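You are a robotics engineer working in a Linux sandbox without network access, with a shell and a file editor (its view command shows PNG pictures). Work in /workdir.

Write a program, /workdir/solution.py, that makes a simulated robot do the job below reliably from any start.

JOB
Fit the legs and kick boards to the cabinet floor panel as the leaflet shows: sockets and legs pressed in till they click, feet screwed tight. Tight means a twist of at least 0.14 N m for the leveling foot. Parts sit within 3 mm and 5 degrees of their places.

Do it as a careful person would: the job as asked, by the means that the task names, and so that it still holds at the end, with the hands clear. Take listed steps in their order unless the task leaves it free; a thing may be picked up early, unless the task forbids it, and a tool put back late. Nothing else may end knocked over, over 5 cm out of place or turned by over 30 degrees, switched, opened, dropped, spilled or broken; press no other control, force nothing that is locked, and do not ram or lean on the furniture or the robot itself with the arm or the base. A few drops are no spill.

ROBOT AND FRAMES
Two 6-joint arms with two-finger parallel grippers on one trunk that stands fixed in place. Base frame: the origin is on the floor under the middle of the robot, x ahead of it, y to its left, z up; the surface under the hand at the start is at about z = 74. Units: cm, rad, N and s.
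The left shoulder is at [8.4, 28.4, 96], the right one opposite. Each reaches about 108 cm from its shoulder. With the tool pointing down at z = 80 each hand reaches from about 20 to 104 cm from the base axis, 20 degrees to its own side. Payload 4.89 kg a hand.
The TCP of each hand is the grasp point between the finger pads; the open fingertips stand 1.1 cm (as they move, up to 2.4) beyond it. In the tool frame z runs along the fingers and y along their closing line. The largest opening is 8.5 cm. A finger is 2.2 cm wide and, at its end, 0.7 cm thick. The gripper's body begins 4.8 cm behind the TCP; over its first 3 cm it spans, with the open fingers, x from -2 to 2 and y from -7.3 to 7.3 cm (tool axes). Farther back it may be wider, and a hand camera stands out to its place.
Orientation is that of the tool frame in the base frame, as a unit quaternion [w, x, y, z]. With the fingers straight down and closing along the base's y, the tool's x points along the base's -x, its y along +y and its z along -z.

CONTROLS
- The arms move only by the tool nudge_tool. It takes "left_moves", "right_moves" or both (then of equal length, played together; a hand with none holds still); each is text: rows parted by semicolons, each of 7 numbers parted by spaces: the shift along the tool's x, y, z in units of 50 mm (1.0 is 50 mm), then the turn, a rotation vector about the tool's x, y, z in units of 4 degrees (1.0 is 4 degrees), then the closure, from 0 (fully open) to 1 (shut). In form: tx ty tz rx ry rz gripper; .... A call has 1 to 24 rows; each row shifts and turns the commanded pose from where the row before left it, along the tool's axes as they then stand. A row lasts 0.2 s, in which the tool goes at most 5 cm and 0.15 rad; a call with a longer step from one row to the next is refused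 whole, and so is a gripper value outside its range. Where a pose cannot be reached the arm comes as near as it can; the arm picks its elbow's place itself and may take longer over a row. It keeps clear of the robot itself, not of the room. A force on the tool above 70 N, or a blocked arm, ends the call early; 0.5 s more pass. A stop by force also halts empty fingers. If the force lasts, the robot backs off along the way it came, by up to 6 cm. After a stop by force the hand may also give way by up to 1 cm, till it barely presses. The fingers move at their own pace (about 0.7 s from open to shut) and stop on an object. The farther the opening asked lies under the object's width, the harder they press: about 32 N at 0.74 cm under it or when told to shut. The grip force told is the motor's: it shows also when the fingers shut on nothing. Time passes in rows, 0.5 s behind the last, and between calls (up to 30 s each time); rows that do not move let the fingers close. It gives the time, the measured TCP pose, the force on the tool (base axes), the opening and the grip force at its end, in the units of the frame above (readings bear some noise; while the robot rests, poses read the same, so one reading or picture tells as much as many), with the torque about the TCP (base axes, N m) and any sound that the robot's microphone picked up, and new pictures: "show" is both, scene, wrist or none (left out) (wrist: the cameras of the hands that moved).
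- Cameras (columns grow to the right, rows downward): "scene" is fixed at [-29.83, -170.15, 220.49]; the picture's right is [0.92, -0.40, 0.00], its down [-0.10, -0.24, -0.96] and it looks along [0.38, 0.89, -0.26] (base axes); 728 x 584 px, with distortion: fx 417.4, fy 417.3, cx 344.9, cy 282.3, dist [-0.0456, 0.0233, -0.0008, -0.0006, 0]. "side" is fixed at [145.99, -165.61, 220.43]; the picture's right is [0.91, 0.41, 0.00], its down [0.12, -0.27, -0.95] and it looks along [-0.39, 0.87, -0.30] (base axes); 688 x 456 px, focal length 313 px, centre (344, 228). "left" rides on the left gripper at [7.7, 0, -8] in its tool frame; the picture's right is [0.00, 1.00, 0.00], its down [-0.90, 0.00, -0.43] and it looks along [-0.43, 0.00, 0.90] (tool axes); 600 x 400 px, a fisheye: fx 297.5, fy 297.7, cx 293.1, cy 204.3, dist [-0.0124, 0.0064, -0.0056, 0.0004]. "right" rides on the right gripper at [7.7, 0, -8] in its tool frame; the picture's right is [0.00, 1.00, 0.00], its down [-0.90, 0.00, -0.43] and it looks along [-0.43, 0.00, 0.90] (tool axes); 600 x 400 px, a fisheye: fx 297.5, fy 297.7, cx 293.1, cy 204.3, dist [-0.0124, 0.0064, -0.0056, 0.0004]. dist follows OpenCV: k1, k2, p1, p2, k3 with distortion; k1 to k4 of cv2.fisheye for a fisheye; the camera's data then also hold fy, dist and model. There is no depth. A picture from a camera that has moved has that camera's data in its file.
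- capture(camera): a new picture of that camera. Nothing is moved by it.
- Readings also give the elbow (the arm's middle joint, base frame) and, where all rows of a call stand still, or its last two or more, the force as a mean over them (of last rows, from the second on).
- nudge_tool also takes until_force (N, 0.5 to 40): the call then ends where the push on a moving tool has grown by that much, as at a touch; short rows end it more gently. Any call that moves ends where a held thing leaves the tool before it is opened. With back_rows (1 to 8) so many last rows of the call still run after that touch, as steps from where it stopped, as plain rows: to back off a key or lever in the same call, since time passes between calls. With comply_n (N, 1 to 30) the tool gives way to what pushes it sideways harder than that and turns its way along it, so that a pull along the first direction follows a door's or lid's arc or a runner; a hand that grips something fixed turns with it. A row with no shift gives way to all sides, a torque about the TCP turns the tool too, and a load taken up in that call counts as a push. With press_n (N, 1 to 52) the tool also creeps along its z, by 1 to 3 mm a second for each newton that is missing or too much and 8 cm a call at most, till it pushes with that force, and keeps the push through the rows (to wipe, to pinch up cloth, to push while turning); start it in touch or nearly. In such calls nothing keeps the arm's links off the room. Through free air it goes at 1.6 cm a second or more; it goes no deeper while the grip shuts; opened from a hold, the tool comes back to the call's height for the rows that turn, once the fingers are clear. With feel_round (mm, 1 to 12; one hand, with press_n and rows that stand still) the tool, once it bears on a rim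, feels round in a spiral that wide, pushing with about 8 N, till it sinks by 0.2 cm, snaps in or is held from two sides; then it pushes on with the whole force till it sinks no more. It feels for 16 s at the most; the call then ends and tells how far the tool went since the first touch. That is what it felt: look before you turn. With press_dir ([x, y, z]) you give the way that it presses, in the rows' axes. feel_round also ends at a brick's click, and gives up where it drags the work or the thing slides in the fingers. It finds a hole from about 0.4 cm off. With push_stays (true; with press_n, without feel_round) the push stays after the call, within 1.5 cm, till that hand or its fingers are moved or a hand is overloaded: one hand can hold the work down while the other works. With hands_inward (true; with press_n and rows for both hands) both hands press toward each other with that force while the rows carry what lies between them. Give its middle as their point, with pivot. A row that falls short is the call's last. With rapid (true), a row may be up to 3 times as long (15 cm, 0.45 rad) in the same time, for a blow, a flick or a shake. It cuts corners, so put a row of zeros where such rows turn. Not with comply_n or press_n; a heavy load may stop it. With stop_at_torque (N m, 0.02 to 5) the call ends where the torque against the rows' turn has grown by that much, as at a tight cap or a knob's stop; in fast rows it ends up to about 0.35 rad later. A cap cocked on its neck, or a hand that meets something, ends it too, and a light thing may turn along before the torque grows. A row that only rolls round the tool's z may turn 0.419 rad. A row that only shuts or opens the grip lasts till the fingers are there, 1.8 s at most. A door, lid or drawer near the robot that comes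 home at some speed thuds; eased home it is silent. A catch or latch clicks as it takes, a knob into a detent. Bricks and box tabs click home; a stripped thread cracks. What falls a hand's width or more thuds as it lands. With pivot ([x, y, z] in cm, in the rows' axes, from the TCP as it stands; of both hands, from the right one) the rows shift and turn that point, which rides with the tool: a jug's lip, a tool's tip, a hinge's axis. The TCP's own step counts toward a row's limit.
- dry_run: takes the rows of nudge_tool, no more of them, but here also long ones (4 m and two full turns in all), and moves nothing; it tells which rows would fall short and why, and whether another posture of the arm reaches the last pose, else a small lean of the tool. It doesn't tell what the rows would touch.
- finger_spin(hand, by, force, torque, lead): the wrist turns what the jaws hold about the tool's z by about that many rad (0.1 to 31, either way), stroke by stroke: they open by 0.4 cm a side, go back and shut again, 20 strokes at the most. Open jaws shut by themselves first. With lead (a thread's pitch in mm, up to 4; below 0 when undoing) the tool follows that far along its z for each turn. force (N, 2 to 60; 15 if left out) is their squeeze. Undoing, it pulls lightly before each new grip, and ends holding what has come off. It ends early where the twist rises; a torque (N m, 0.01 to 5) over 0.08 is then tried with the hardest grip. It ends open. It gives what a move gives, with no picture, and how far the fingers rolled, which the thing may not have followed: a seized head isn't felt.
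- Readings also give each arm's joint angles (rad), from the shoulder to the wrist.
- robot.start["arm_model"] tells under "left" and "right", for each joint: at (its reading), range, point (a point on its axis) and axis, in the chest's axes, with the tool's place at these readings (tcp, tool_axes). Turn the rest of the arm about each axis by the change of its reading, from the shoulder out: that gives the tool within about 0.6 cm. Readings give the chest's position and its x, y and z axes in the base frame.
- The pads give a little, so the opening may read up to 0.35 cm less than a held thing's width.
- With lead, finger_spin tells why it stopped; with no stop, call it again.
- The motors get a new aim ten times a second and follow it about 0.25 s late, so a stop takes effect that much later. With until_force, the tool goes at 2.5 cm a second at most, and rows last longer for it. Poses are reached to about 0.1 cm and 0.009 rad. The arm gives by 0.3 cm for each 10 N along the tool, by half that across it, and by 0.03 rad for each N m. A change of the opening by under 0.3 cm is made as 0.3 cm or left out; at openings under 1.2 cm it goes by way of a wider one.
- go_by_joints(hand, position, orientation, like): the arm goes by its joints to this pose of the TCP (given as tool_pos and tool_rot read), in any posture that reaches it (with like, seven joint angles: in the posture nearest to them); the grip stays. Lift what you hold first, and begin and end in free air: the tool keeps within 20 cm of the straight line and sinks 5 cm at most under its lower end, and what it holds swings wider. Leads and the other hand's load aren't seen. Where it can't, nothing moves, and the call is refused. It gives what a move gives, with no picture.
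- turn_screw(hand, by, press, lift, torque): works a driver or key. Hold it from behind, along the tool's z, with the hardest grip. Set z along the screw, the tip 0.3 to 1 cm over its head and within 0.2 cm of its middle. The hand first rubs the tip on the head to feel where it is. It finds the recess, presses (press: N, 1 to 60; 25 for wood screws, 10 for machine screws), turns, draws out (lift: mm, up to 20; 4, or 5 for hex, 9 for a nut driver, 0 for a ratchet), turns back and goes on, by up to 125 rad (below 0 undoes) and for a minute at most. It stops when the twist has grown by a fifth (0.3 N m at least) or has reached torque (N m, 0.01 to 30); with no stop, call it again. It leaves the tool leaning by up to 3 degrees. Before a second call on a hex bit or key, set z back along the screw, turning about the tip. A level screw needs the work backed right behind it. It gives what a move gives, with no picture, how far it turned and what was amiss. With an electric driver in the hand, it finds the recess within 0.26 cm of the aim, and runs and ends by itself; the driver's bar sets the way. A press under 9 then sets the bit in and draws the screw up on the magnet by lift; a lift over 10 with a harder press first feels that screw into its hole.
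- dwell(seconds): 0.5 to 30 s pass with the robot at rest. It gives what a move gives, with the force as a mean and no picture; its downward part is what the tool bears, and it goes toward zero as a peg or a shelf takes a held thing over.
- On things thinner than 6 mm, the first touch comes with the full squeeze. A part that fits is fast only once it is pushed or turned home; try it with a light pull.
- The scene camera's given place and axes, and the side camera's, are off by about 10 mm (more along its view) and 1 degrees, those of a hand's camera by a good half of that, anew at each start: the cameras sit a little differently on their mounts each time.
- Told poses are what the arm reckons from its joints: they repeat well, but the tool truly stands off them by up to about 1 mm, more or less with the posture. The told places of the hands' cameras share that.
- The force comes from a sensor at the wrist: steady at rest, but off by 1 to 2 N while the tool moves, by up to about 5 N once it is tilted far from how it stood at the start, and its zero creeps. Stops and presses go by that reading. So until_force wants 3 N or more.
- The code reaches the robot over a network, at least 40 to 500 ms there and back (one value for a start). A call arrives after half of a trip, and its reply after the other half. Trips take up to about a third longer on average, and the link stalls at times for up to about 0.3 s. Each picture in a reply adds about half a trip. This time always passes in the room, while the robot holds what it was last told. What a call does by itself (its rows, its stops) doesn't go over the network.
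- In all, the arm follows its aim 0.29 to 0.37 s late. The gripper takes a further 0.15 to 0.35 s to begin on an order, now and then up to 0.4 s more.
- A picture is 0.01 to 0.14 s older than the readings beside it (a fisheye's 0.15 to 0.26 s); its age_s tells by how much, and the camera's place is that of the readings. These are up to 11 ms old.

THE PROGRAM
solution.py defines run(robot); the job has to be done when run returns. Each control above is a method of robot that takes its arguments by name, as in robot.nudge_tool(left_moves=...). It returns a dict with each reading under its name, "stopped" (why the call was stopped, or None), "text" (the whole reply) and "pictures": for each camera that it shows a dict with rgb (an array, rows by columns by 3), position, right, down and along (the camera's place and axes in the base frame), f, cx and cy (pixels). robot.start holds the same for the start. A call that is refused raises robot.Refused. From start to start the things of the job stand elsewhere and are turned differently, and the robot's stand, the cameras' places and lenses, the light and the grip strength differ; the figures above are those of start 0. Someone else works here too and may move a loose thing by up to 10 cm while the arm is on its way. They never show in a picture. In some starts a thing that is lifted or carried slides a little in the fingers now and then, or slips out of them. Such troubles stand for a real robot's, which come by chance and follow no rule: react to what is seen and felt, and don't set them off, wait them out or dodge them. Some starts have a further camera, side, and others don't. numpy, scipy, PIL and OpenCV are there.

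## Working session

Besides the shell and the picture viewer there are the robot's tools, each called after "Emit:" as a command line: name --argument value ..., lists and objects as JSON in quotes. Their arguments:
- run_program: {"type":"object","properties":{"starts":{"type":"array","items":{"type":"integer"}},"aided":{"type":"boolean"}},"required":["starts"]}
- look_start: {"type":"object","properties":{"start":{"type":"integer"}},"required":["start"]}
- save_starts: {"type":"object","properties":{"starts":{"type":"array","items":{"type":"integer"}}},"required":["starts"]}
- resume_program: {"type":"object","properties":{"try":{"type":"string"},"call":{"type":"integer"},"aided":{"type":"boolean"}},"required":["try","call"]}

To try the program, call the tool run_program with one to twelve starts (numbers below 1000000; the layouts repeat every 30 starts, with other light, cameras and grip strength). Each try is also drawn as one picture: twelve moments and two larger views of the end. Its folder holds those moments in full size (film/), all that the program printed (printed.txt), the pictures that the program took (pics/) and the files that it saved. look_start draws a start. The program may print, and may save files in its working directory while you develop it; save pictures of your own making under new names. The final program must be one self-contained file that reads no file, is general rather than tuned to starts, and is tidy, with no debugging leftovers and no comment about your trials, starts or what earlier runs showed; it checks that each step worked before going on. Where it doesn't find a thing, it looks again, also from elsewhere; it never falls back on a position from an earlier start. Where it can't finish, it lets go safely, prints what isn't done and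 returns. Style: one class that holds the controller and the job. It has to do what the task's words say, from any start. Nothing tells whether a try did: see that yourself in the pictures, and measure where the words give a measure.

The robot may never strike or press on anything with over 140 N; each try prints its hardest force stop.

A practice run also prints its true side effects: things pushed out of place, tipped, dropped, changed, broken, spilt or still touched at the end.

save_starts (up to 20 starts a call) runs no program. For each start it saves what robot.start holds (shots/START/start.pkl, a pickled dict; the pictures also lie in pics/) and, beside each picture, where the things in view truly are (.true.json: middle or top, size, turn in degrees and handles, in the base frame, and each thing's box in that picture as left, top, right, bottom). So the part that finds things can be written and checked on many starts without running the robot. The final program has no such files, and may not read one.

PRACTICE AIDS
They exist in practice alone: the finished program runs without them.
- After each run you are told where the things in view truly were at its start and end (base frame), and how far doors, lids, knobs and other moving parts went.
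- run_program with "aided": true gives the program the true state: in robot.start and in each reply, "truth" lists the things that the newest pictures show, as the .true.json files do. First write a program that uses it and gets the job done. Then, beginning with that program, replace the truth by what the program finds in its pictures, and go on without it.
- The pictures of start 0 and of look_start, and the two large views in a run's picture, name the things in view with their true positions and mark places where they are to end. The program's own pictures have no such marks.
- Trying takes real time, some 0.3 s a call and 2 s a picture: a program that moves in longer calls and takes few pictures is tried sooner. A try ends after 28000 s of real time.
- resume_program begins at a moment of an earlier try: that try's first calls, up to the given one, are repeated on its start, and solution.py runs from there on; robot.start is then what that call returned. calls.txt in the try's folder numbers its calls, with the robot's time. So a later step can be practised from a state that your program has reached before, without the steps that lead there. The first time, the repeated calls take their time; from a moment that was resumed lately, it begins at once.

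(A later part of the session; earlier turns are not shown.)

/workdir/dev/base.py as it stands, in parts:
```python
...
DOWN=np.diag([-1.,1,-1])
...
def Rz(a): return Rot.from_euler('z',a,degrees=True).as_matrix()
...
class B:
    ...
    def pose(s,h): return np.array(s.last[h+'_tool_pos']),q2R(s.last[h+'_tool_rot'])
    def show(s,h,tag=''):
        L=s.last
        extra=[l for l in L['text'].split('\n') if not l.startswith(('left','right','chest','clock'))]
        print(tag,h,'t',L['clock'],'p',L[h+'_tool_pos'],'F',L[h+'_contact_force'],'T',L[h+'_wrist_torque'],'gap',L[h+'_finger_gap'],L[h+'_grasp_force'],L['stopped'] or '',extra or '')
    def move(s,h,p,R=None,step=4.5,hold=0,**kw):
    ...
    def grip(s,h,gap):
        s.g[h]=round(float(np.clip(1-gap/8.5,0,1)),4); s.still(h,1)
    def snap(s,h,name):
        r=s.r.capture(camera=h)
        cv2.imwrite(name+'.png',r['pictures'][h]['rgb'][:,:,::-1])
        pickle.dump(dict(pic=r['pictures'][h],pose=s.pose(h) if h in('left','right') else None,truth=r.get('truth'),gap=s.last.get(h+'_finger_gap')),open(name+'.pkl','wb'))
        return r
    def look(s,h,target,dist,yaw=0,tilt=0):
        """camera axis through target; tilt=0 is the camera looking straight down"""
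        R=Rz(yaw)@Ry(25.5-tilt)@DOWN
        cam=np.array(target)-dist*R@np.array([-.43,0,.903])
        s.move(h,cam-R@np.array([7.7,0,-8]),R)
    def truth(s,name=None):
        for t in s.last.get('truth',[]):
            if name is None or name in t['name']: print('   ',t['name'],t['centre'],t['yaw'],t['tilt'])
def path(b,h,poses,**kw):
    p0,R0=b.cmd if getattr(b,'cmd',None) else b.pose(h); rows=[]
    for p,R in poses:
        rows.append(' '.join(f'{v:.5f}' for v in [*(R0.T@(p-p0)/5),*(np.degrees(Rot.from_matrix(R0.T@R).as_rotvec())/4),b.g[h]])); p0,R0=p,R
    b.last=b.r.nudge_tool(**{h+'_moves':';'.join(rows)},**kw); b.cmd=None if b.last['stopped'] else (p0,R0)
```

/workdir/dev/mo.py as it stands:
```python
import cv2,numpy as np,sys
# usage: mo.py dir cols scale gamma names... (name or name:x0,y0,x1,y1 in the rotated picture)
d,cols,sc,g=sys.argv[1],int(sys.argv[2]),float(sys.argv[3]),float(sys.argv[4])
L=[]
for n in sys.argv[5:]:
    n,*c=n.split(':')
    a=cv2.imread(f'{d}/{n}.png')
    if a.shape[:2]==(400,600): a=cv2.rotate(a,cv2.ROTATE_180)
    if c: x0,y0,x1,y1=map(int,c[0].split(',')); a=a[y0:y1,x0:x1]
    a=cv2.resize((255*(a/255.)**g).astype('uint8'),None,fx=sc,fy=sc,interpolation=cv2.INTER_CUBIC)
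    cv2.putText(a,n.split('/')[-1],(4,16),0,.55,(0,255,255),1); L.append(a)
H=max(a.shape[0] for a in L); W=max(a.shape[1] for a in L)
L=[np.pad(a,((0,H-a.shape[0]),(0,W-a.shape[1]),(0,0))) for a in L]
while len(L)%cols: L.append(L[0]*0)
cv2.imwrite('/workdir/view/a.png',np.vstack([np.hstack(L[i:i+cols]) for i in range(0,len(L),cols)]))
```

Emit:
run_program --starts '[22]' --aided true

```text
start 22: the program ran to its end; ended at 198 s after 122 calls; force stops 0; side effects: none; picture: runs/008_start22/film.png
truly, at the start (base frame, cm): cabinet floor panel middle [79.6, -8.6, 74.9], turned -90.0 degrees; front kick board middle [75.5, -38.9, 79.3], turned 2.0 degrees; side kick board middle [76.1, -47.7, 79.3], turned 2.0 degrees; corner connector middle [97.5, -32.0, 75.5], turned -80.0 degrees; leg socket middle [67.7, 13.8, 77.1], turned -87.0 degrees; cabinet leg middle [63.3, -30.3, 79.4], turned -88.0 degrees; leveling foot middle [77.3, 22.8, 76.5], turned -87.0 degrees; leg socket middle [77.7, 14.3, 77.1], turned -87.0 degrees; cabinet leg middle [69.5, -30.1, 79.4], turned -88.0 degrees; leveling foot middle [59.5, 16.3, 75.7], turned 97.0 degrees; leg socket middle [87.7, 14.8, 77.1], turned -87.0 degrees; cabinet leg middle [75.7, -29.8, 79.4], turned -88.0 degrees; leveling foot middle [66.9, 30.8, 76.5], turned -87.0 degrees; leg socket middle [67.3, 22.3, 77.1], turned -87.0 degrees; cabinet leg middle [81.9, -29.6, 79.4], turned -88.0 degrees; leveling foot middle [76.8, 31.3, 76.5], turned -87.0 degrees
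truly, at the end (base frame, cm): cabinet floor panel middle [79.6, -8.6, 74.9], turned -90.0 degrees; front kick board middle [70.1, -7.1, 85.1], turned -84.0 degrees; side kick board middle [80.7, -19.2, 84.0], turned -1.0 degrees; corner connector middle [97.5, -32.0, 75.5], turned -80.0 degrees; leg socket middle [71.1, 0.9, 76.5], turned -87.0 degrees; cabinet leg middle [70.9, 1.0, 80.7], turned -85.0 degrees; leveling foot middle [77.3, 22.8, 76.5], turned -87.0 degrees; leg socket middle [88.0, -18.1, 76.5], turned -87.0 degrees; cabinet leg middle [73.1, -18.1, 81.1], turned -86.0 degrees; leveling foot middle [59.5, 16.3, 75.7], turned 97.0 degrees; leg socket middle [87.7, 14.8, 77.1], turned -87.0 degrees; cabinet leg middle [88.0, -18.1, 80.4], turned -87.0 degrees; leveling foot middle [66.9, 30.8, 76.5], turned -87.0 degrees; leg socket middle [71.4, -18.1, 77.5], turned -80.0 degrees; cabinet leg middle [81.9, -29.6, 79.4], turned -88.0 degrees; leveling foot middle [76.8, 31.3, 76.5], turned -87.0 degrees
right hand): the force on the tool changed by as much as was asked; the commanded pose now lies on the row's line, as far along as the tool got"]
    side kick board [81.1, -19.3, 85.7] 0.0 1
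still right t 180.4 p [79.55, -21.82, 87.9] F [1.1, -0.3, 1.1] T [0.01, 0.2, -0.01] gap 1.21 39.0 stopped in row 3 (right hand): it sank and bears again, or is held from two sides; the commanded pose is now the measured one ['the right tool went since the first touch: [-0.02, 0.08, -1.38]', 'head pan, tilt: [-0.126, 0.798]', 'heard: pop', 'stopped in row 3 (right hand): it sank and bears again, or is held from two sides; the commanded pose is now the measured one']
    side kick board [80.7, -19.1, 84.0] 0.0 10
move err 4.67 4.41 right t 181.5 p [79.55, -21.85, 87.87] F [0.8, -0.4, 1.7] T [-0.03, 0.19, -0.02] gap 1.21 38.2 stopped in row 3 (right hand): the force on the tool changed by as much as was asked; the commanded pose now lies on the row's line, as far along as the tool got ['head pan, tilt: [-0.126, 0.798]', "stopped in row 3 (right hand): the force on the tool changed by as much as was asked; the commanded pose now lies on the row's line, as far along as the tool got"]
side right t 181.5 p [79.55, -21.85, 87.87] F [0.8, -0.4, 1.7] T [-0.03, 0.19, -0.02] gap 1.21 38.2 stopped in row 3 (right hand): the force on the tool changed by as much as was asked; the commanded pose now lies on the row's line, as far along as the tool got ['head pan, tilt: [-0.126, 0.798]', "stopped in row 3 (right hand): the force on the tool changed by as much as was asked; the commanded pose now lies on the row's line, as far along as the tool got"]
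still right t 182.6 p [79.6, -21.84, 87.73] F [1.0, -2.1, 17.9] T [0.2, 0.38, 0.07] gap 1.21 38.5  ['head pan, tilt: [-0.126, 0.798]']
still right t 184.9 p [79.6, -21.86, 87.77] F [0.3, -0.1, -0.1] T [0.02, 0.06, 0.01] gap 3.51 0.1  ['head pan, tilt: [-0.126, 0.798]', 'heard: snap']
move err 1.02 0.23 right t 186.0 p [79.4, -21.78, 94.01] F [0.5, -0.7, -0.6] T [0.1, 0.09, 0.0] gap 3.51 0.0  ['head pan, tilt: [-0.126, 0.798]']
    side kick board [80.7, -19.2, 84.0] -1.0 11
    cabinet floor panel [79.6, -8.6, 74.9] -90.0 0
move err 0.99 117.14 right t 196.6 p [69.17, -20.27, 94.09] F [0.5, -0.5, 0.0] T [0.08, 0.08, 0.0] gap 3.51 0.0  ['head pan, tilt: [-0.126, 0.798]']
move err 0.84 57.14 right t 197.6 p [69.16, -20.16, 94.11] F [0.3, -0.7, -0.3] T [0.1, 0.04, 0.0] gap 3.51 0.1  ['head pan, tilt: [-0.126, 0.798]']
real 120.11644744873047
```

```bash
cd /workdir; python3 - <<'E'
import re
s=open('dev/base.py').read()
s=s.replace("('left','right','chest','clock')","('left','right','chest','clock','head','stopped')").replace("L['stopped'] or ''","(L['stopped'] or '')[:60]")
open('dev/base.py','w').write(s)
E
head -50 runs/008_start22/printed.txt | sed -e "s/'head pan[^']*'//; s/the commanded.*got//g; s/stopped in row//g" | cut -c1-190 | grep -v "^still.*gap [56]"; python3 dev/mo.py runs/008_start22 3 1.0 0.7 c1 c2 c4 front1 front2 a1
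```

```text
move err 4.63 4.19 right t 4.3 p [78.08, -10.3, 98.52] F [0.4, 1.1, 1.5] T [-0.17, 0.0, 0.07] gap 8.5 0.0  []
move err 0.30 3.89 right t 38.6 p [97.12, -28.27, 85.74] F [0.4, -0.8, 0.2] T [0.12, 0.07, 0.0] gap 8.5 0.0  []
still right t 47.4 p [67.68, 13.71, 79.31] F [0.5, -0.6, 0.4] T [0.09, 0.07, 0.0] gap 4.1 38.7  []
move err 1.18 0.51 right t 54.3 p [71.11, 1.0, 78.68] F [-4.7, -1.3, 23.1] T [0.08, 0.29, 0.01] gap 4.1 38.9  [, 'heard: snap']
sock right t 54.3 p [71.11, 1.0, 78.68] F [-4.7, -1.3, 23.1] T [0.08, 0.29, 0.01] gap 4.1 38.9  [, 'heard: snap']
move err 1.11 0.26 right t 57.2 p [71.12, 0.8, 88.89] F [0.3, -0.5, -0.1] T [0.07, 0.05, 0.0] gap 6.08 0.1  []
still right t 63.1 p [67.25, 22.28, 79.33] F [0.3, -1.1, 1.8] T [0.16, 0.05, 0.0] gap 4.1 38.0  []
move err 2.43 0.56 right t 70.6 p [71.14, -18.05, 79.93] F [-0.1, 0.1, 0.1] T [0.0, 0.0, 0.0] gap 4.1 39.1  7 (right hand): the force on the tool changed by as much as was asked; "]
sock right t 70.6 p [71.14, -18.05, 79.93] F [-0.1, 0.1, 0.1] T [0.0, 0.0, 0.0] gap 4.1 39.1  7 (right hand): the force on the tool changed by as much as was asked; "]
move err 0.60 0.38 right t 75.6 p [77.28, 13.91, 89.83] F [0.5, -0.8, 0.0] T [0.1, 0.07, 0.02] gap 6.08 0.0  []
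still right t 79.4 p [77.78, 14.29, 79.39] F [0.5, -0.5, -0.2] T [0.08, 0.09, 0.01] gap 4.1 38.5  []
move err 1.30 0.34 right t 87.0 p [88.11, -18.09, 78.8] F [-0.1, -0.7, 1.6] T [0.09, -0.04, 0.0] gap 4.1 39.1  10 (right hand): the force on the tool changed by as much as was asked; "]
sock right t 87.0 p [88.11, -18.09, 78.8] F [-0.1, -0.7, 1.6] T [0.09, -0.04, 0.0] gap 4.1 39.1  10 (right hand): the force on the tool changed by as much as was asked; "]
still right t 95.2 p [63.3, -30.25, 82.52] F [0.5, -0.2, 0.1] T [0.03, 0.1, 0.0] gap 3.2 39.0  []
move err 1.07 0.28 right t 104.2 p [71.17, 0.99, 83.56] F [0.7, 0.0, 1.4] T [0.14, 0.07, 0.03] gap 3.2 38.8  14 (right hand): the force on the tool changed by as much as was asked; "]
leg right t 104.2 p [71.17, 0.99, 83.56] F [0.7, 0.0, 1.4] T [0.14, 0.07, 0.03] gap 3.2 38.8  14 (right hand): the force on the tool changed by as much as was asked; "]
still right t 112.3 p [69.47, -30.12, 82.5] F [0.6, -0.5, 0.4] T [0.07, 0.08, 0.0] gap 3.2 38.7  []
move err 1.11 1.04 right t 116.7 p [71.39, -18.15, 87.57] F [3.9, -0.9, 20.1] T [0.06, -0.15, 0.01] gap 3.2 38.9  []
move err 3.45 0.47 right t 118.3 p [71.1, -18.15, 85.95] F [1.9, -0.4, 1.3] T [0.08, 0.02, 0.01] gap 3.2 38.8  5 (right hand): the force on the tool changed by as much as was asked; "]
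leg right t 118.3 p [71.1, -18.15, 85.95] F [1.9, -0.4, 1.3] T [0.08, 0.02, 0.01] gap 3.2 38.8  5 (right hand): the force on the tool changed by as much as was asked; "]
still right t 125.4 p [75.66, -29.89, 82.53] F [0.3, -0.2, 0.1] T [0.06, 0.06, 0.0] gap 3.2 38.9  []
move err 1.04 0.20 right t 133.5 p [88.05, -18.09, 83.54] F [-4.0, -1.8, 19.5] T [0.11, 0.42, 0.01] gap 3.2 39.2  [, 'heard: snap']
leg right t 133.5 p [88.05, -18.09, 83.54] F [-4.0, -1.8, 19.5] T [0.11, 0.42, 0.01] gap 3.2 39.2  [, 'heard: snap']
move err 1.01 0.38 right t 136.4 p [88.05, -18.1, 92.99] F [0.7, -0.6, -0.7] T [0.09, 0.11, 0.0] gap 5.58 0.1  []
    cabinet leg [71.1, 0.9, 80.5] -88.0 0
    cabinet leg [72.8, -18.1, 81.1] -86.0 22
    cabinet leg [88.0, -18.1, 80.5] -88.0 0
    cabinet leg [81.9, -29.6, 79.4] -88.0 0
still right t 141.8 p [77.02, -41.41, 83.0] F [0.6, -0.1, -0.3] T [0.05, 0.05, 0.03] gap 1.21 39.0  []
    front kick board [75.4, -39.0, 91.3] 2.0 1
    front kick board [70.0, -7.3, 86.9] -90.0 1
move err 7.19 0.70 right t 149.8 p [67.36, -8.66, 90.39] F [0.8, 0.0, -1.5] T [0.02, 0.11, 0.02] gap 1.21 38.4  4 (right hand): the force on the tool changed by as much as was asked; "]
front right t 149.8 p [67.36, -8.66, 90.39] F [0.8, 0.0, -1.5] T [0.02, 0.11, 0.02] gap 1.21 38.4  4 (right hand): the force on the tool changed by as much as was asked; "]
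    front kick board [70.0, -7.3, 86.3] -90.0 3
still right t 155.0 p [67.15, -8.34, 89.08] F [-0.9, -0.5, 0.0] T [0.14, -0.01, 0.14] gap 1.21 39.0  3 (right hand): it sank and bears again, or is held from two sides; the commanded pose is
    front kick board [70.3, -7.0, 85.4] -88.0 10
move err 5.89 7.54 right t 156.1 p [67.25, -8.32, 89.09] F [-0.2, -1.1, -0.4] T [0.18, 0.05, 0.05] gap 1.21 38.8  3 (right hand): the force on the tool changed by as much as was asked; "]
front right t 156.1 p [67.25, -8.32, 89.09] F [-0.2, -1.1, -0.4] T [0.18, 0.05, 0.05] gap 1.21 38.8  3 (right hand): the force on the tool changed by as much as was asked; "]
still right t 157.2 p [67.3, -8.32, 88.91] F [-4.2, -0.5, 15.3] T [0.07, -0.44, 0.44] gap 1.25 38.8  []
still right t 160.0 p [67.25, -8.29, 88.96] F [0.6, -0.6, -0.7] T [0.09, 0.06, 0.01] gap 3.51 0.2  []
move err 0.93 1.60 right t 161.2 p [67.44, -8.72, 94.09] F [0.0, -0.7, -0.3] T [0.09, 0.01, 0.0] gap 3.51 0.2  []
    front kick board [70.1, -6.9, 85.1] -86.0 14
    cabinet floor panel [79.6, -8.6, 74.9] -90.0 0
still right t 167.8 p [74.64, -50.32, 83.04] F [0.5, -0.7, 0.1] T [0.11, 0.07, 0.07] gap 1.21 38.2  []
```

View /workdir/view/a.png

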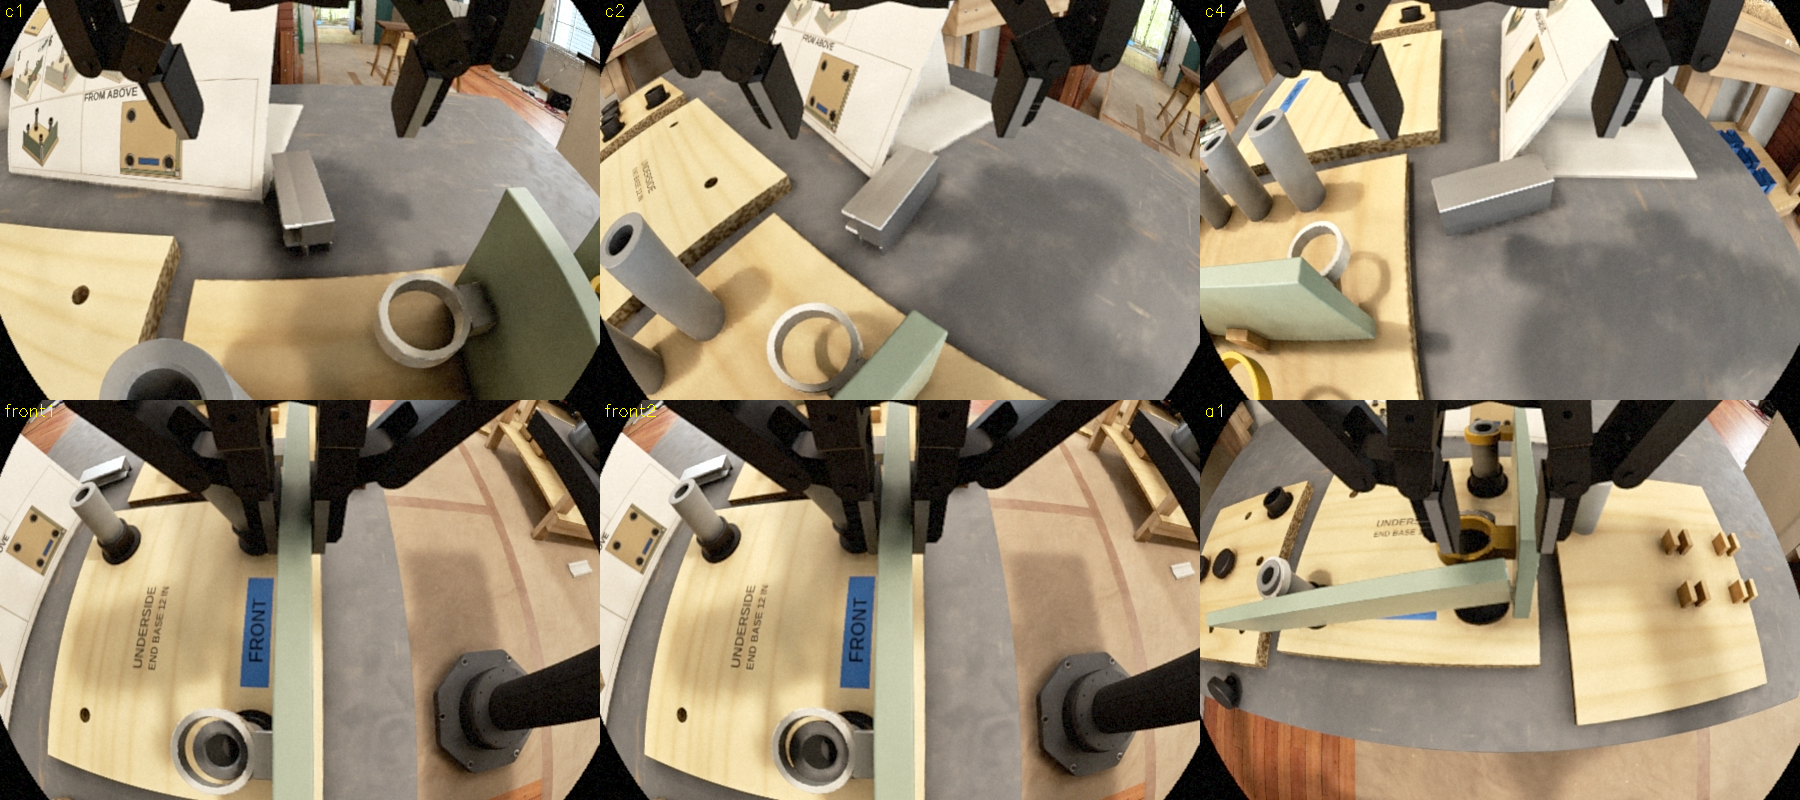

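```bash
cd /workdir; sed -e "s/'head pan[^']*'//; s/the commanded.*got//g; s/stopped in row//g" runs/008_start22/printed.txt | cut -c1-160 | grep "^still.*gap [56]"
cat >> dev/base.py <<'E'
class C(B):
    """tracks the commanded pose"""
    def __init__(s,r): B.__init__(s,r); s.aim={h:s.pose(h) for h in('left','right')}
    def move(s,h,p,R=None,step=4.5,hold=2,**kw):
        p0,R0=s.aim[h]; p=np.array(p,float)
        if R is None: R=R0
        rv=Rot.from_matrix(R0.T@R).as_rotvec()
        n=int(max(1,np.ceil(np.linalg.norm(p-p0)/step),np.ceil(np.linalg.norm(rv)/0.14)))
        rows=[' '.join(f'{v:.5f}' for v in [*((R0@Rot.from_rotvec(rv*i/n).as_matrix()).T@(p-p0)/n/5),*(np.degrees(rv)/n/4),s.g[h]]) for i in range(n)]+[f'0 0 0 0 0 0 {s.g[h]}']*hold
        for i in range(0,len(rows),24):
            s.last=s.r.nudge_tool(**{h+'_moves':';'.join(rows[i:i+24])},**kw)
            if s.last['stopped']: break
        p1,R1=s.pose(h); e=np.linalg.norm(p1-p); a=np.degrees(Rot.from_matrix(R.T@R1).magnitude())
        if s.verbose or e>.2 or a>1 or s.last['stopped'] or 'heard' in s.last['text']: s.show(h,f'move err {e:.2f} {a:.2f}')
        s.aim[h]=(p,R)
        if s.last['stopped'] or ((e>.08 or a>.5) and np.linalg.norm(s.last[h+'_contact_force'])<3): s.aim[h]=s.pose(h)
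    def still(s,h,n=3,**kw):
        s.last=s.r.nudge_tool(**{h+'_moves':';'.join([f'0 0 0 0 0 0 {s.g[h]}']*n)},**kw)
        if kw or s.verbose or 'heard' in s.last['text']: s.show(h,'still')
        if kw: s.aim[h]=s.pose(h)
E
sed -n 8,24p runs/008_start22/calls.txt | tr '\n' ';'
cat > solution.py <<'E'
import sys; sys.path.insert(0,'/workdir/dev')
from base import *
def run(robot):
    b=C(robot); L='left'; R='right'; b.verbose=False
    pc=np.array([79.6,-8.6]); H=[pc+d for d in ([-8.5,9.5],[-8.5,-9.5],[8.5,-9.5])]
    S=[[67.7,13.8],[67.3,22.3],[77.7,14.3]]
    b.move(R,[80,-20,100],DOWN)
    def seat(h,z0,z1,tag):
        b.move(R,[*h,z0+.6],DOWN); b.move(R,[*h,z1+.1],DOWN,step=.3,hold=0,until_force=5)
        if b.pose(R)[0][2]>z1+.5: b.still(R,3,press_n=12,feel_round=4)
        for f in (12,18,24,30,36):
            if 'snap' in b.last['text']: break
            b.still(R,3,press_n=f)
    for s,h in zip(S,H):
        b.g[R]=.3; b.move(R,[*s[:2],90],DOWN); b.move(R,[*s[:2],79.3],DOWN); b.grip(R,0); b.move(R,[*s[:2],84],DOWN); b.move(R,[*h,84],DOWN)
        seat(h,79.9,78.7,'s'); b.grip(R,6); b.move(R,[*h,90],DOWN)
    for s,h in zip([[63.3,-30.3],[69.5,-30.1],[75.7,-29.8]],H):
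        b.g[R]=.35; b.move(R,[*s[:2],93],DOWN); b.move(R,[*s[:2],82.5],DOWN); b.grip(R,0); b.move(R,[*s[:2],94],DOWN); b.move(R,[*h,94],DOWN)
        seat(h,85.7,83.55,'l'); b.grip(R,5.5); b.move(R,[*h,94],DOWN)
    b.truth('cabinet leg'); b.truth('panel')
    for name,t,off,yaw,tgt in [('front',[75.5,-38.9,0],1.45,-90,(H[0]+H[1])/2+[-3.75,0]),('side',[76.1,-47.7,0],-1.55,0,(H[1]+H[2])/2+[0,-3.75])]:
        Rb=Rz(2); c=np.array(t)+Rb@[off,-2.6,0]
        b.g[R]=.6; b.move(R,[*c[:2],94],Rb@DOWN); b.move(R,[*c[:2],83],Rb@DOWN); b.grip(R,0); b.snap(R,name+'0')
        b.move(R,[*c[:2],95],Rb@DOWN); Rt=Rz(yaw)@DOWN
        b.move(R,[*tgt,95],Rt); b.move(R,[*tgt,91],Rt);b.snap(R,name+'1'); b.truth(name)
        b.move(R,[*tgt,83.2],Rt,step=.5,until_force=5,hold=0); b.truth(name); b.snap(R,name+'2')
        if b.pose(R)[0][2]>85:
            b.still(R,3,press_n=8,feel_round=4); b.truth(name); b.move(R,b.pose(R)[0]*[1,1,0]+[0,0,83.2],step=.5,until_force=8,hold=0)
        b.still(R,2,press_n=20)
        b.grip(R,3.5); b.move(R,[*tgt,95],Rt); b.truth(name); b.truth('panel')
    b.grip(R,8.5)
    for i,(yaw,tilt) in enumerate([(0,0),(0,25),(60,25),(120,25),(0,0),(-60,25),(-120,25)]):
        b.look(R,[*(H[1]-2),84],22,yaw,tilt); b.snap(R,f'a{i}')
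    print('real',time.time()-b.t0)
E
grep -n capture runs/008_start22/calls.txt | sed -n 12p
```

```text
still right t 56.0 p [71.13, 1.01, 78.6] F [0.5, -0.7, -0.4] T [0.1, 0.08, 0.01] gap 6.08 0.0  []
still right t 71.9 p [71.16, -18.07, 79.83] F [-0.4, -0.4, 0.0] T [0.06, -0.05, 0.01] gap 6.08 0.0  []
still right t 88.3 p [88.12, -18.09, 78.81] F [0.4, -0.5, 0.3] T [0.08, 0.07, 0.0] gap 6.08 0.1  []
still right t 105.5 p [71.05, 0.89, 83.54] F [0.6, -0.6, -0.2] T [0.08, 0.1, 0.01] gap 5.58 0.1  []
still right t 119.6 p [71.08, -18.14, 85.92] F [0.9, -0.1, 0.2] T [0.02, 0.13, 0.01] gap 5.58 0.1  []
still right t 135.2 p [88.14, -18.11, 83.44] F [0.2, -0.5, 0.0] T [0.08, 0.04, 0.01] gap 5.58 0.1  []
8 11.5 s nudge_tool;9 11.6 s capture;10 17.0 s nudge_tool;11 17.0 s capture;12 19.4 s nudge_tool;13 19.4 s capture;14 23.1 s nudge_tool;15 23.2 s capture;16 24.6 s nudge_tool;17 24.6 s capture;18 26.5 s nudge_tool;19 26.6 s capture;20 29.3 s nudge_tool;21 29.4 s capture;22 33.5 s nudge_tool;23 33.6 s capture;24 38.6 s nudge_tool;25:25 38.6 s capture
```

Emit:
resume_program --try "008_start22" --call 25 --aided true

```text
start 22: the program ran to its end; ended at 264 s after 114 calls; force stops 0; side effects: none; picture: runs/009_start22/film.png
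truly, at the start (base frame, cm): cabinet floor panel middle [79.6, -8.6, 74.9], turned -90.0 degrees; front kick board middle [75.5, -38.9, 79.3], turned 2.0 degrees; side kick board middle [76.1, -47.7, 79.3], turned 2.0 degrees; corner connector middle [97.5, -32.0, 75.5], turned -80.0 degrees; leg socket middle [67.7, 13.8, 77.1], turned -87.0 degrees; cabinet leg middle [63.3, -30.3, 79.4], turned -88.0 degrees; leveling foot middle [77.3, 22.8, 76.5], turned -87.0 degrees; leg socket middle [77.7, 14.3, 77.1], turned -87.0 degrees; cabinet leg middle [69.5, -30.1, 79.4], turned -88.0 degrees; leveling foot middle [59.5, 16.3, 75.7], turned 97.0 degrees; leg socket middle [87.7, 14.8, 77.1], turned -87.0 degrees; cabinet leg middle [75.7, -29.8, 79.4], turned -88.0 degrees; leveling foot middle [66.9, 30.8, 76.5], turned -87.0 degrees; leg socket middle [67.3, 22.3, 77.1], turned -87.0 degrees; cabinet leg middle [81.9, -29.6, 79.4], turned -88.0 degrees; leveling foot middle [76.8, 31.3, 76.5], turned -87.0 degrees
truly, at the end (base frame, cm): cabinet floor panel middle [79.5, -8.3, 74.9], turned -90.0 degrees; front kick board middle [69.5, -6.3, 83.2], turned -91.0 degrees; side kick board middle [80.7, -18.7, 83.8], turned 0.0 degrees; corner connector middle [97.5, -32.0, 75.5], turned -80.0 degrees; leg socket middle [71.1, 1.3, 76.5], turned -86.0 degrees; cabinet leg middle [70.9, 1.5, 80.6], turned -86.0 degrees; leveling foot middle [77.3, 22.8, 76.5], turned -87.0 degrees; leg socket middle [88.0, -17.8, 76.5], turned -87.0 degrees; cabinet leg middle [71.0, -17.7, 80.5], turned -88.0 degrees; leveling foot middle [59.5, 16.3, 75.7], turned 97.0 degrees; leg socket middle [87.7, 14.8, 77.1], turned -87.0 degrees; cabinet leg middle [88.0, -17.8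, 80.5], turned -88.0 degrees; leveling foot middle [66.9, 30.8, 76.5], turned -87.0 degrees; leg socket middle [71.0, -17.7, 76.5], turned -87.0 degrees; cabinet leg middle [81.9, -29.6, 79.4], turned -88.0 degrees; leveling foot middle [76.8, 31.3, 76.5], turned -87.0 degrees
54] F [-3.2, -1.9, 17.1] T [0.17, 0.3, 0.0] gap 3.2 38.1  ['heard: snap']
move err 0.89 0.11 right t 192.3 p [88.0, -18.06, 93.12] F [0.6, -0.6, -0.1] T [0.09, 0.09, 0.01] gap 5.58 0.0  
    cabinet leg [71.1, 1.3, 80.5] -88.0 0
    cabinet leg [71.0, -17.7, 80.5] -88.0 0
    cabinet leg [88.0, -17.8, 80.5] -88.0 0
    cabinet leg [81.9, -29.6, 79.4] -88.0 0
    cabinet floor panel [79.5, -8.3, 74.9] -90.0 0
    front kick board [70.1, -7.2, 87.1] -90.0 1
move err 6.75 0.18 right t 206.0 p [67.44, -8.58, 89.95] F [0.6, 0.3, -0.6] T [0.11, 0.07, 0.02] gap 1.21 38.9 stopped in row 5 (right hand): the force on the tool changed 
    front kick board [70.1, -7.1, 86.1] -90.0 0
still right t 211.7 p [67.44, -8.53, 88.99] F [0.1, 0.3, 0.5] T [0.05, 0.07, 0.06] gap 1.21 39.4 stopped in row 3 (right hand): it sank and bears again, or i ['the right tool went since the first touch: [-0.01, 0.04, -0.9]', 'heard: pop']
    front kick board [70.2, -7.2, 85.1] -88.0 6
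move err 5.76 0.30 right t 212.9 p [67.41, -8.49, 88.96] F [-0.4, 0.5, 0.1] T [0.08, 0.09, 0.06] gap 1.21 38.8 stopped in row 3 (right hand): the force on the tool changed 
still right t 214.0 p [67.4, -8.48, 88.88] F [-5.8, 1.5, 14.9] T [-0.09, -0.13, 0.07] gap 1.21 38.8  
move err 0.84 1.00 right t 217.7 p [67.51, -8.82, 94.21] F [0.5, -0.3, -0.8] T [0.06, 0.09, 0.0] gap 3.51 0.0  
    front kick board [70.0, -6.8, 84.8] -86.0 11
    cabinet floor panel [79.5, -8.3, 74.9] -90.0 0
    side kick board [81.2, -19.3, 87.4] 0.0 0
move err 5.92 0.41 right t 232.0 p [79.62, -21.8, 89.12] F [0.8, -0.4, -0.6] T [0.11, 0.22, 0.01] gap 1.21 38.7 stopped in row 6 (right hand): the force on the tool changed 
    side kick board [81.2, -19.2, 85.4] 0.0 2
still right t 236.0 p [79.59, -21.9, 87.92] F [0.6, 0.1, 0.9] T [0.1, 0.2, 0.02] gap 1.21 39.0 stopped in row 3 (right hand): it sank and bears again, or i ['the right tool went since the first touch: [-0.02, 0.0, -0.8]']
    side kick board [81.1, -19.2, 84.3] 0.0 4
move err 4.70 0.16 right t 237.1 p [79.58, -21.91, 87.9] F [-0.3, -0.2, 0.7] T [0.07, 0.09, 0.0] gap 1.21 38.2 stopped in row 3 (right hand): the force on the tool changed 
still right t 238.2 p [79.58, -21.92, 87.79] F [-2.6, -2.1, 13.6] T [0.56, 0.34, 0.06] gap 1.21 38.8  
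move err 0.83 1.04 right t 241.9 p [79.56, -21.65, 94.2] F [0.4, -0.6, -0.1] T [0.1, 0.06, -0.01] gap 3.51 0.1  
    side kick board [80.7, -18.7, 83.8] 0.0 19
    cabinet floor panel [79.5, -8.3, 74.9] -90.0 0
real 129.12894248962402
```

```bash
cd /workdir; head -36 runs/009_start22/printed.txt | sed -e "s/stopped in row//g; s/(right hand): //; s/the right tool went since the first touch//; s/T \[[^]]*\]//; s/right t//" | cut -c1-170
```

```text
move err 0.58 0.16  54.3 p [71.16, 1.0, 79.37] F [0.6, -0.1, -3.7]  gap 4.1 38.1  6 the force on the tool changed 
still  65.8 p [71.09, 1.43, 78.72] F [0.0, -0.7, -0.5]  gap 4.1 38.1  3 it sank and bears again, or i [': [-0.06, 0.46, -0.5]', 'heard: snap']
move err 1.15 0.16  81.9 p [71.16, -18.05, 79.95] F [0.9, -0.1, 0.6]  gap 4.1 38.5  5 the force on the tool changed 
still  92.1 p [70.98, -17.58, 79.22] F [1.1, -0.3, 3.2]  gap 4.1 38.0  3 it sank and bears again, or i [': [-0.19, 0.48, -0.72]']
still  93.3 p [70.98, -17.58, 79.22] F [-1.3, -1.1, 12.7]  gap 4.1 38.8  
still  94.6 p [70.96, -17.58, 79.15] F [-2.2, -1.6, 16.5]  gap 4.1 38.6  
still  95.9 p [70.92, -17.59, 78.76] F [-5.7, -2.4, 20.9]  gap 4.1 38.6  ['heard: snap']
move err 0.92 0.36  99.2 p [71.22, -18.17, 89.09] F [0.4, -0.3, -0.1]  gap 6.08 0.1  
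move err 0.42 0.41  101.5 p [77.49, 13.97, 90.16] F [0.2, -0.6, 0.7]  gap 6.08 0.1  
move err 1.00 0.16  112.3 p [88.09, -18.02, 79.8] F [0.4, -0.6, 1.0]  gap 4.1 38.7  5 the force on the tool changed 
still  117.8 p [88.02, -17.84, 79.09] F [0.2, -0.1, 1.7]  gap 4.1 38.3  3 it sank and bears again, or i [': [-0.07, 0.25, -0.71]']
still  119.1 p [88.02, -17.84, 79.08] F [-2.8, -0.8, 11.3]  gap 4.1 38.8  
still  120.4 p [88.03, -17.81, 78.99] F [-4.2, -0.8, 16.3]  gap 4.1 38.3  
still  121.6 p [88.01, -17.81, 78.6] F [-4.9, -1.6, 19.6]  gap 4.1 38.3  ['heard: snap']
move err 1.11 0.43  125.5 p [88.18, -18.13, 88.89] F [0.1, -0.6, -0.7]  gap 6.08 0.2  
move err 0.21 0.58  135.7 p [71.12, 0.88, 93.79] F [0.1, -0.5, -0.7]  gap 3.2 38.7  
move err 2.15 0.34  138.7 p [71.16, 0.89, 85.8] F [-0.1, -0.3, 0.3]  gap 3.2 38.7  5 the force on the tool changed 
still  143.6 p [71.19, 1.32, 83.6] F [0.4, -0.4, 0.2]  gap 3.2 38.5  3 it sank and bears again, or i [': [0.04, 0.4, -2.2]', 'heard: snap']
move err 2.11 0.11  158.3 p [71.14, -18.09, 85.76] F [0.5, 0.1, -0.3]  gap 3.2 38.9  4 the force on the tool changed 
still  164.8 p [70.95, -17.66, 83.57] F [1.0, 0.7, 0.0]  gap 3.2 38.9  3 it sank and bears again, or i [': [-0.18, 0.41, -2.17]', 'heard: snap']
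move err 2.08 0.23  179.2 p [88.0, -18.12, 85.73] F [0.4, -0.4, 0.3]  gap 3.2 39.2  5 the force on the tool changed 
still  185.9 p [87.91, -17.7, 83.66] F [-0.8, -1.1, 1.6]  gap 3.2 38.6  3 it sank and bears again, or i [': [-0.12, 0.43, -2.05]']
still  187.2 p [87.93, -17.69, 83.64] F [-1.7, -1.1, 11.0]  gap 3.2 38.4  
still  188.4 p [87.96, -17.73, 83.54] F [-3.2, -1.9, 17.1]  gap 3.2 38.1  ['heard: snap']
move err 0.89 0.11  192.3 p [88.0, -18.06, 93.12] F [0.6, -0.6, -0.1]  gap 5.58 0.0  
    cabinet leg [71.1, 1.3, 80.5] -88.0 0
    cabinet leg [71.0, -17.7, 80.5] -88.0 0
    cabinet leg [88.0, -17.8, 80.5] -88.0 0
    cabinet leg [81.9, -29.6, 79.4] -88.0 0
    cabinet floor panel [79.5, -8.3, 74.9] -90.0 0
    front kick board [70.1, -7.2, 87.1] -90.0 1
move err 6.75 0.18  206.0 p [67.44, -8.58, 89.95] F [0.6, 0.3, -0.6]  gap 1.21 38.9  5 the force on the tool changed 
    front kick board [70.1, -7.1, 86.1] -90.0 0
still  211.7 p [67.44, -8.53, 88.99] F [0.1, 0.3, 0.5]  gap 1.21 39.4  3 it sank and bears again, or i [': [-0.01, 0.04, -0.9]', 'heard: pop']
    front kick board [70.2, -7.2, 85.1] -88.0 6
move err 5.76 0.30  212.9 p [67.41, -8.49, 88.96] F [-0.4, 0.5, 0.1]  gap 1.21 38.8  3 the force on the tool changed 
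```

```bash
cd /workdir
mkdir -p dev/job; cat > dev/job/a_geometry.py <<'E'
"""Fits sockets, legs, kick boards, corner connector and feet to a cabinet floor panel.

The hand cameras are calibrated on the panel's holes. Every part is then found by matching the
edges of a small solid model in several pictures. Grasps and paths are chosen with the arms'
kinematics and the same solids, and each step is checked by sight, sound or feel.
Lengths are in cm, poses are 4 x 4 matrices in the robot's base frame.
"""
from itertools import product
from types import SimpleNamespace as Record

import cv2
import numpy as np
from scipy.optimize import least_squares
from scipy.spatial.transform import Rotation

X, Y, Z = np.eye(3)
SIDE = {"left": 1, "right": -1}


# ---------------------------------------------------------------------------------- poses

def unit(v):
    return v / (np.linalg.norm(v, axis=-1, keepdims=True) + 1e-12)


def frame(position=(0, 0, 0), rotation=np.eye(3)):
    """A pose, or a stack of poses, from positions and rotation matrices."""
    position, rotation = np.asarray(position, float), np.asarray(rotation, float)
    pose = np.zeros(np.broadcast_shapes(position.shape[:-1], rotation.shape[:-2]) + (4, 4))
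    pose[..., :3, :3], pose[..., :3, 3], pose[..., 3, 3] = rotation, position, 1
    return pose


def shift(x, y, z):
    return frame(np.stack(np.broadcast_arrays(x, y, z), -1))


def turn(axis, degrees):
    vectors = np.radians(degrees)[..., None] * np.asarray(axis, float)
    matrices = Rotation.from_rotvec(vectors.reshape(-1, 3)).as_matrix()
    return frame(rotation=matrices.reshape(vectors.shape + (3,)))


def inverse(pose):
    back = np.swapaxes(pose[..., :3, :3], -1, -2)
    return frame(-(back @ pose[..., :3, 3:])[..., 0], back)


def place(pose, points):
    """Points given in a pose's axes, in the outer axes."""
    return points @ np.swapaxes(pose[..., :3, :3], -1, -2) + pose[..., None, :3, 3]


def moved(pose, offset):
    """The pose shifted along the outer axes."""
    return frame(pose[..., :3, 3] + offset, pose[..., :3, :3])


def varied(pose, change):
    """The pose shifted by change[:3] and turned about its origin by change[3:] (outer axes)."""
    spin = Rotation.from_rotvec(change[..., 3:].reshape(-1, 3)).as_matrix()
    spin = spin.reshape(change.shape[:-1] + (3, 3))
    return frame(pose[..., :3, 3] + change[..., :3], spin @ pose[..., :3, :3])


def difference(start, end):
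    """The change that varied() needs to bring start to end."""
    spin = Rotation.from_matrix(end[:3, :3] @ start[:3, :3].T).as_rotvec()
    return np.r_[end[:3, 3] - start[:3, 3], spin]


def apart(a, b):
    """Distance in cm and angle in degrees between two poses."""
    change = difference(a, b)
    return np.linalg.norm(change[:3]), np.degrees(np.linalg.norm(change[3:]))


def between(start, end, step, angle=7.5):
    """Poses along the straight way from start (left out) to end."""
    length, degrees = apart(start, end)
    count = int(max(1, np.ceil(length / step), np.ceil(degrees / angle)))
    return varied(start, np.arange(1, count + 1)[:, None] / count * difference(start, end))


def heading(vector):
    return np.degrees(np.arctan2(vector[..., 1], vector[..., 0]))


def lean(vector):
    """Degrees between a unit vector and straight up."""
    return np.degrees(np.arccos(np.clip(vector[..., 2], -1, 1)))


DOWN = turn(Y, 180.0)


# ----------------------------------------------------------------------------------- arms

PAN_AXIS = np.array([6.0, 42.0, 96.0])
UPPER_ARM, FOREARM, WRIST_ASIDE, WRIST_LINK, HAND_LENGTH = 42.5, 39.2, 13.4, 10.0, 24.2


def solve_arm(hand, tool):
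    """Joint angles (elbow up), whether they are safely reached, and balls that cover the arm."""
    mirror = np.array([1, SIDE[hand], 1])
    x, z = tool[..., :3, 0] * mirror, tool[..., :3, 2] * mirror
    wrist = tool[..., :3, 3] * mirror - PAN_AXIS - HAND_LENGTH * z
    radius = np.maximum(np.hypot(wrist[..., 0], wrist[..., 1]), 20)
    pan = np.arctan2(wrist[..., 1], wrist[..., 0]) + np.arcsin(WRIST_ASIDE / radius)
    out = np.stack([np.cos(pan), np.sin(pan), 0 * pan], -1)
    aside = np.cross(Z, out)
    link = unit(np.cross(z, aside))
    knuckle = wrist - WRIST_LINK * link
    ahead, height = (knuckle * out).sum(-1), knuckle[..., 2]
    bend = (ahead ** 2 + height ** 2 - UPPER_ARM ** 2 - FOREARM ** 2) / (2 * UPPER_ARM * FOREARM)
    elbow = np.arccos(np.clip(bend, -1, 1))
    lift = np.arctan2(ahead, height) - np.arctan2(FOREARM * np.sin(elbow),
                                                  UPPER_ARM + FOREARM * np.cos(elbow))
    pitch = np.pi / 2 - np.arctan2((link * out).sum(-1), link[..., 2])
    pitch = (pitch + np.pi) % (2 * np.pi) - np.pi
    swing = np.arccos(np.clip(-(z * aside).sum(-1), -1, 1))
    roll = np.arctan2((x * np.cross(z, link)).sum(-1), -(x * link).sum(-1))
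    reached = ((elbow > 0.24) & (elbow < 2.45) & (np.abs(swing - np.pi / 2) < 1.15)
               & (np.abs(roll) < 2.93) & (pitch > -1.1) & (pitch < 1.65) & (radius > 30))
    forearm_end = knuckle + 12.7 * aside
    along = np.sin(lift + elbow)[..., None] * out + np.cos(lift + elbow)[..., None] * Z
    balls = np.stack([wrist + 3 * z, wrist - 2 * z, wrist - 5 * link, knuckle, knuckle - 2 * link,
                      knuckle + 6 * aside, forearm_end, forearm_end - 8 * along,
                      forearm_end - 16 * along], -2)
    return Record(angles=np.stack([pan, pitch, swing, roll], -1), elbow=elbow, reached=reached,
                  balls=(balls + PAN_AXIS) * mirror)


def wrist_rotation(hand, angles):
    """The tool's rotation for the pan, pitch, swing and roll that solve_arm gives."""
    pan, pitch, swing, roll = np.degrees(np.moveaxis(angles, -1, 0))
    pose = turn(Z, pan) @ turn(Y, -pitch) @ turn(X, swing - 90) @ turn(Z, -roll) @ DOWN
    mirror = np.diag([1.0, SIDE[hand], 1.0])
    return mirror @ pose[..., :3, :3] @ mirror


def fingertip(gap):
    """How far the fingertips stand beyond the TCP at this opening."""
    return 2.4 - 1.3 * (gap / 8.5) ** 2.5


def hand_balls(gap):
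    """Balls (x, y, z, radius in the tool's axes) that cover the hand at this opening."""
    y, tip = gap / 2, fingertip(gap)
    hinge = np.array([np.interp(gap, [0, 4.2, 8.5], values)
                      for values in ([5.6, 6.2, 6.3], [-6.2, -7.4, -8.7])])
    half = [(x, y + 0.35, tip - z, 0.35) for x in (-0.78, 0, 0.78) for z in (0.33, 1, 1.8, 2.6, 3.4)]
    half += [(x, y + 0.95, tip - z, 0.45) for x in (-0.6, 0.6) for z in (1.15, 2.1, 3.1, 4.1)]
    for x in (-0.75, 0.75):
        half += [(x, *(np.array([y + 2.3, tip - 5.0]) * (1 - t) + hinge * t), 0.9)
                 for t in (0, 0.33, 0.66, 1)]
        half += [(x * 1.6, y + 0.8, tip - 5.1, 0.8), (x * 1.6, y / 2 + 1.2, -5.0, 0.8)]
        half += [(x, 1.2, -6.1, 1.35), (x, 2.8, -8.0, 1.4)]
    whole = [(0, 0, z, 3.9) for z in (-11.8, -14.5, -17.5)]
    whole += [(8.1, 0, -9.9, 2.1), (5.3, 0, -11.5, 1.3), (-4.3, 0, -9.3, 1.9), (-4.3, 0, -11, 1.9)]
    return np.array(half + [(x, -y, z, r) for x, y, z, r in half] + whole)
E
cat > dev/t_kin.py <<'E'
exec(open('/workdir/dev/job/a_geometry.py').read())
rng=np.random.default_rng(0)
for h in SIDE:
    T=varied(shift(70,0,90)@DOWN,rng.normal(size=(500,6))*[8,8,5,.4,.4,1.2]); s=solve_arm(h,T)
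    print(s.reached.mean(),np.abs(wrist_rotation(h,s.angles)-T[:,:3,:3])[s.reached].max())
print(solve_arm('right',shift(92,-10,100)@turn(Y,-20.)@DOWN))
E
python3 dev/t_kin.py
```

```text
0.854 1.972157593880251
0.826 1.9975324034104374
namespace(angles=array([-0.2304604 ,  0.34054247,  1.64900224,  0.21700733]), elbow=np.float64(0.668589725670862), reached=np.True_, balls=array([[ 84.74917296, -10.        , 119.92148356],
       [ 83.03907224, -10.        , 124.61994666],
       [ 79.1348464 , -11.07654057, 121.07056912],
       [ 74.54658026, -12.15308114, 119.40057682],
       [ 72.71127381, -12.58369737, 118.7325799 ],
       [ 75.91713494, -17.99444912, 119.40057682],
       [ 77.44758766, -24.51731003, 119.40057682],
       [ 69.66542066, -26.34323256, 119.72288669],
       [ 61.88325365, -28.16915508, 120.04519655]]))
```

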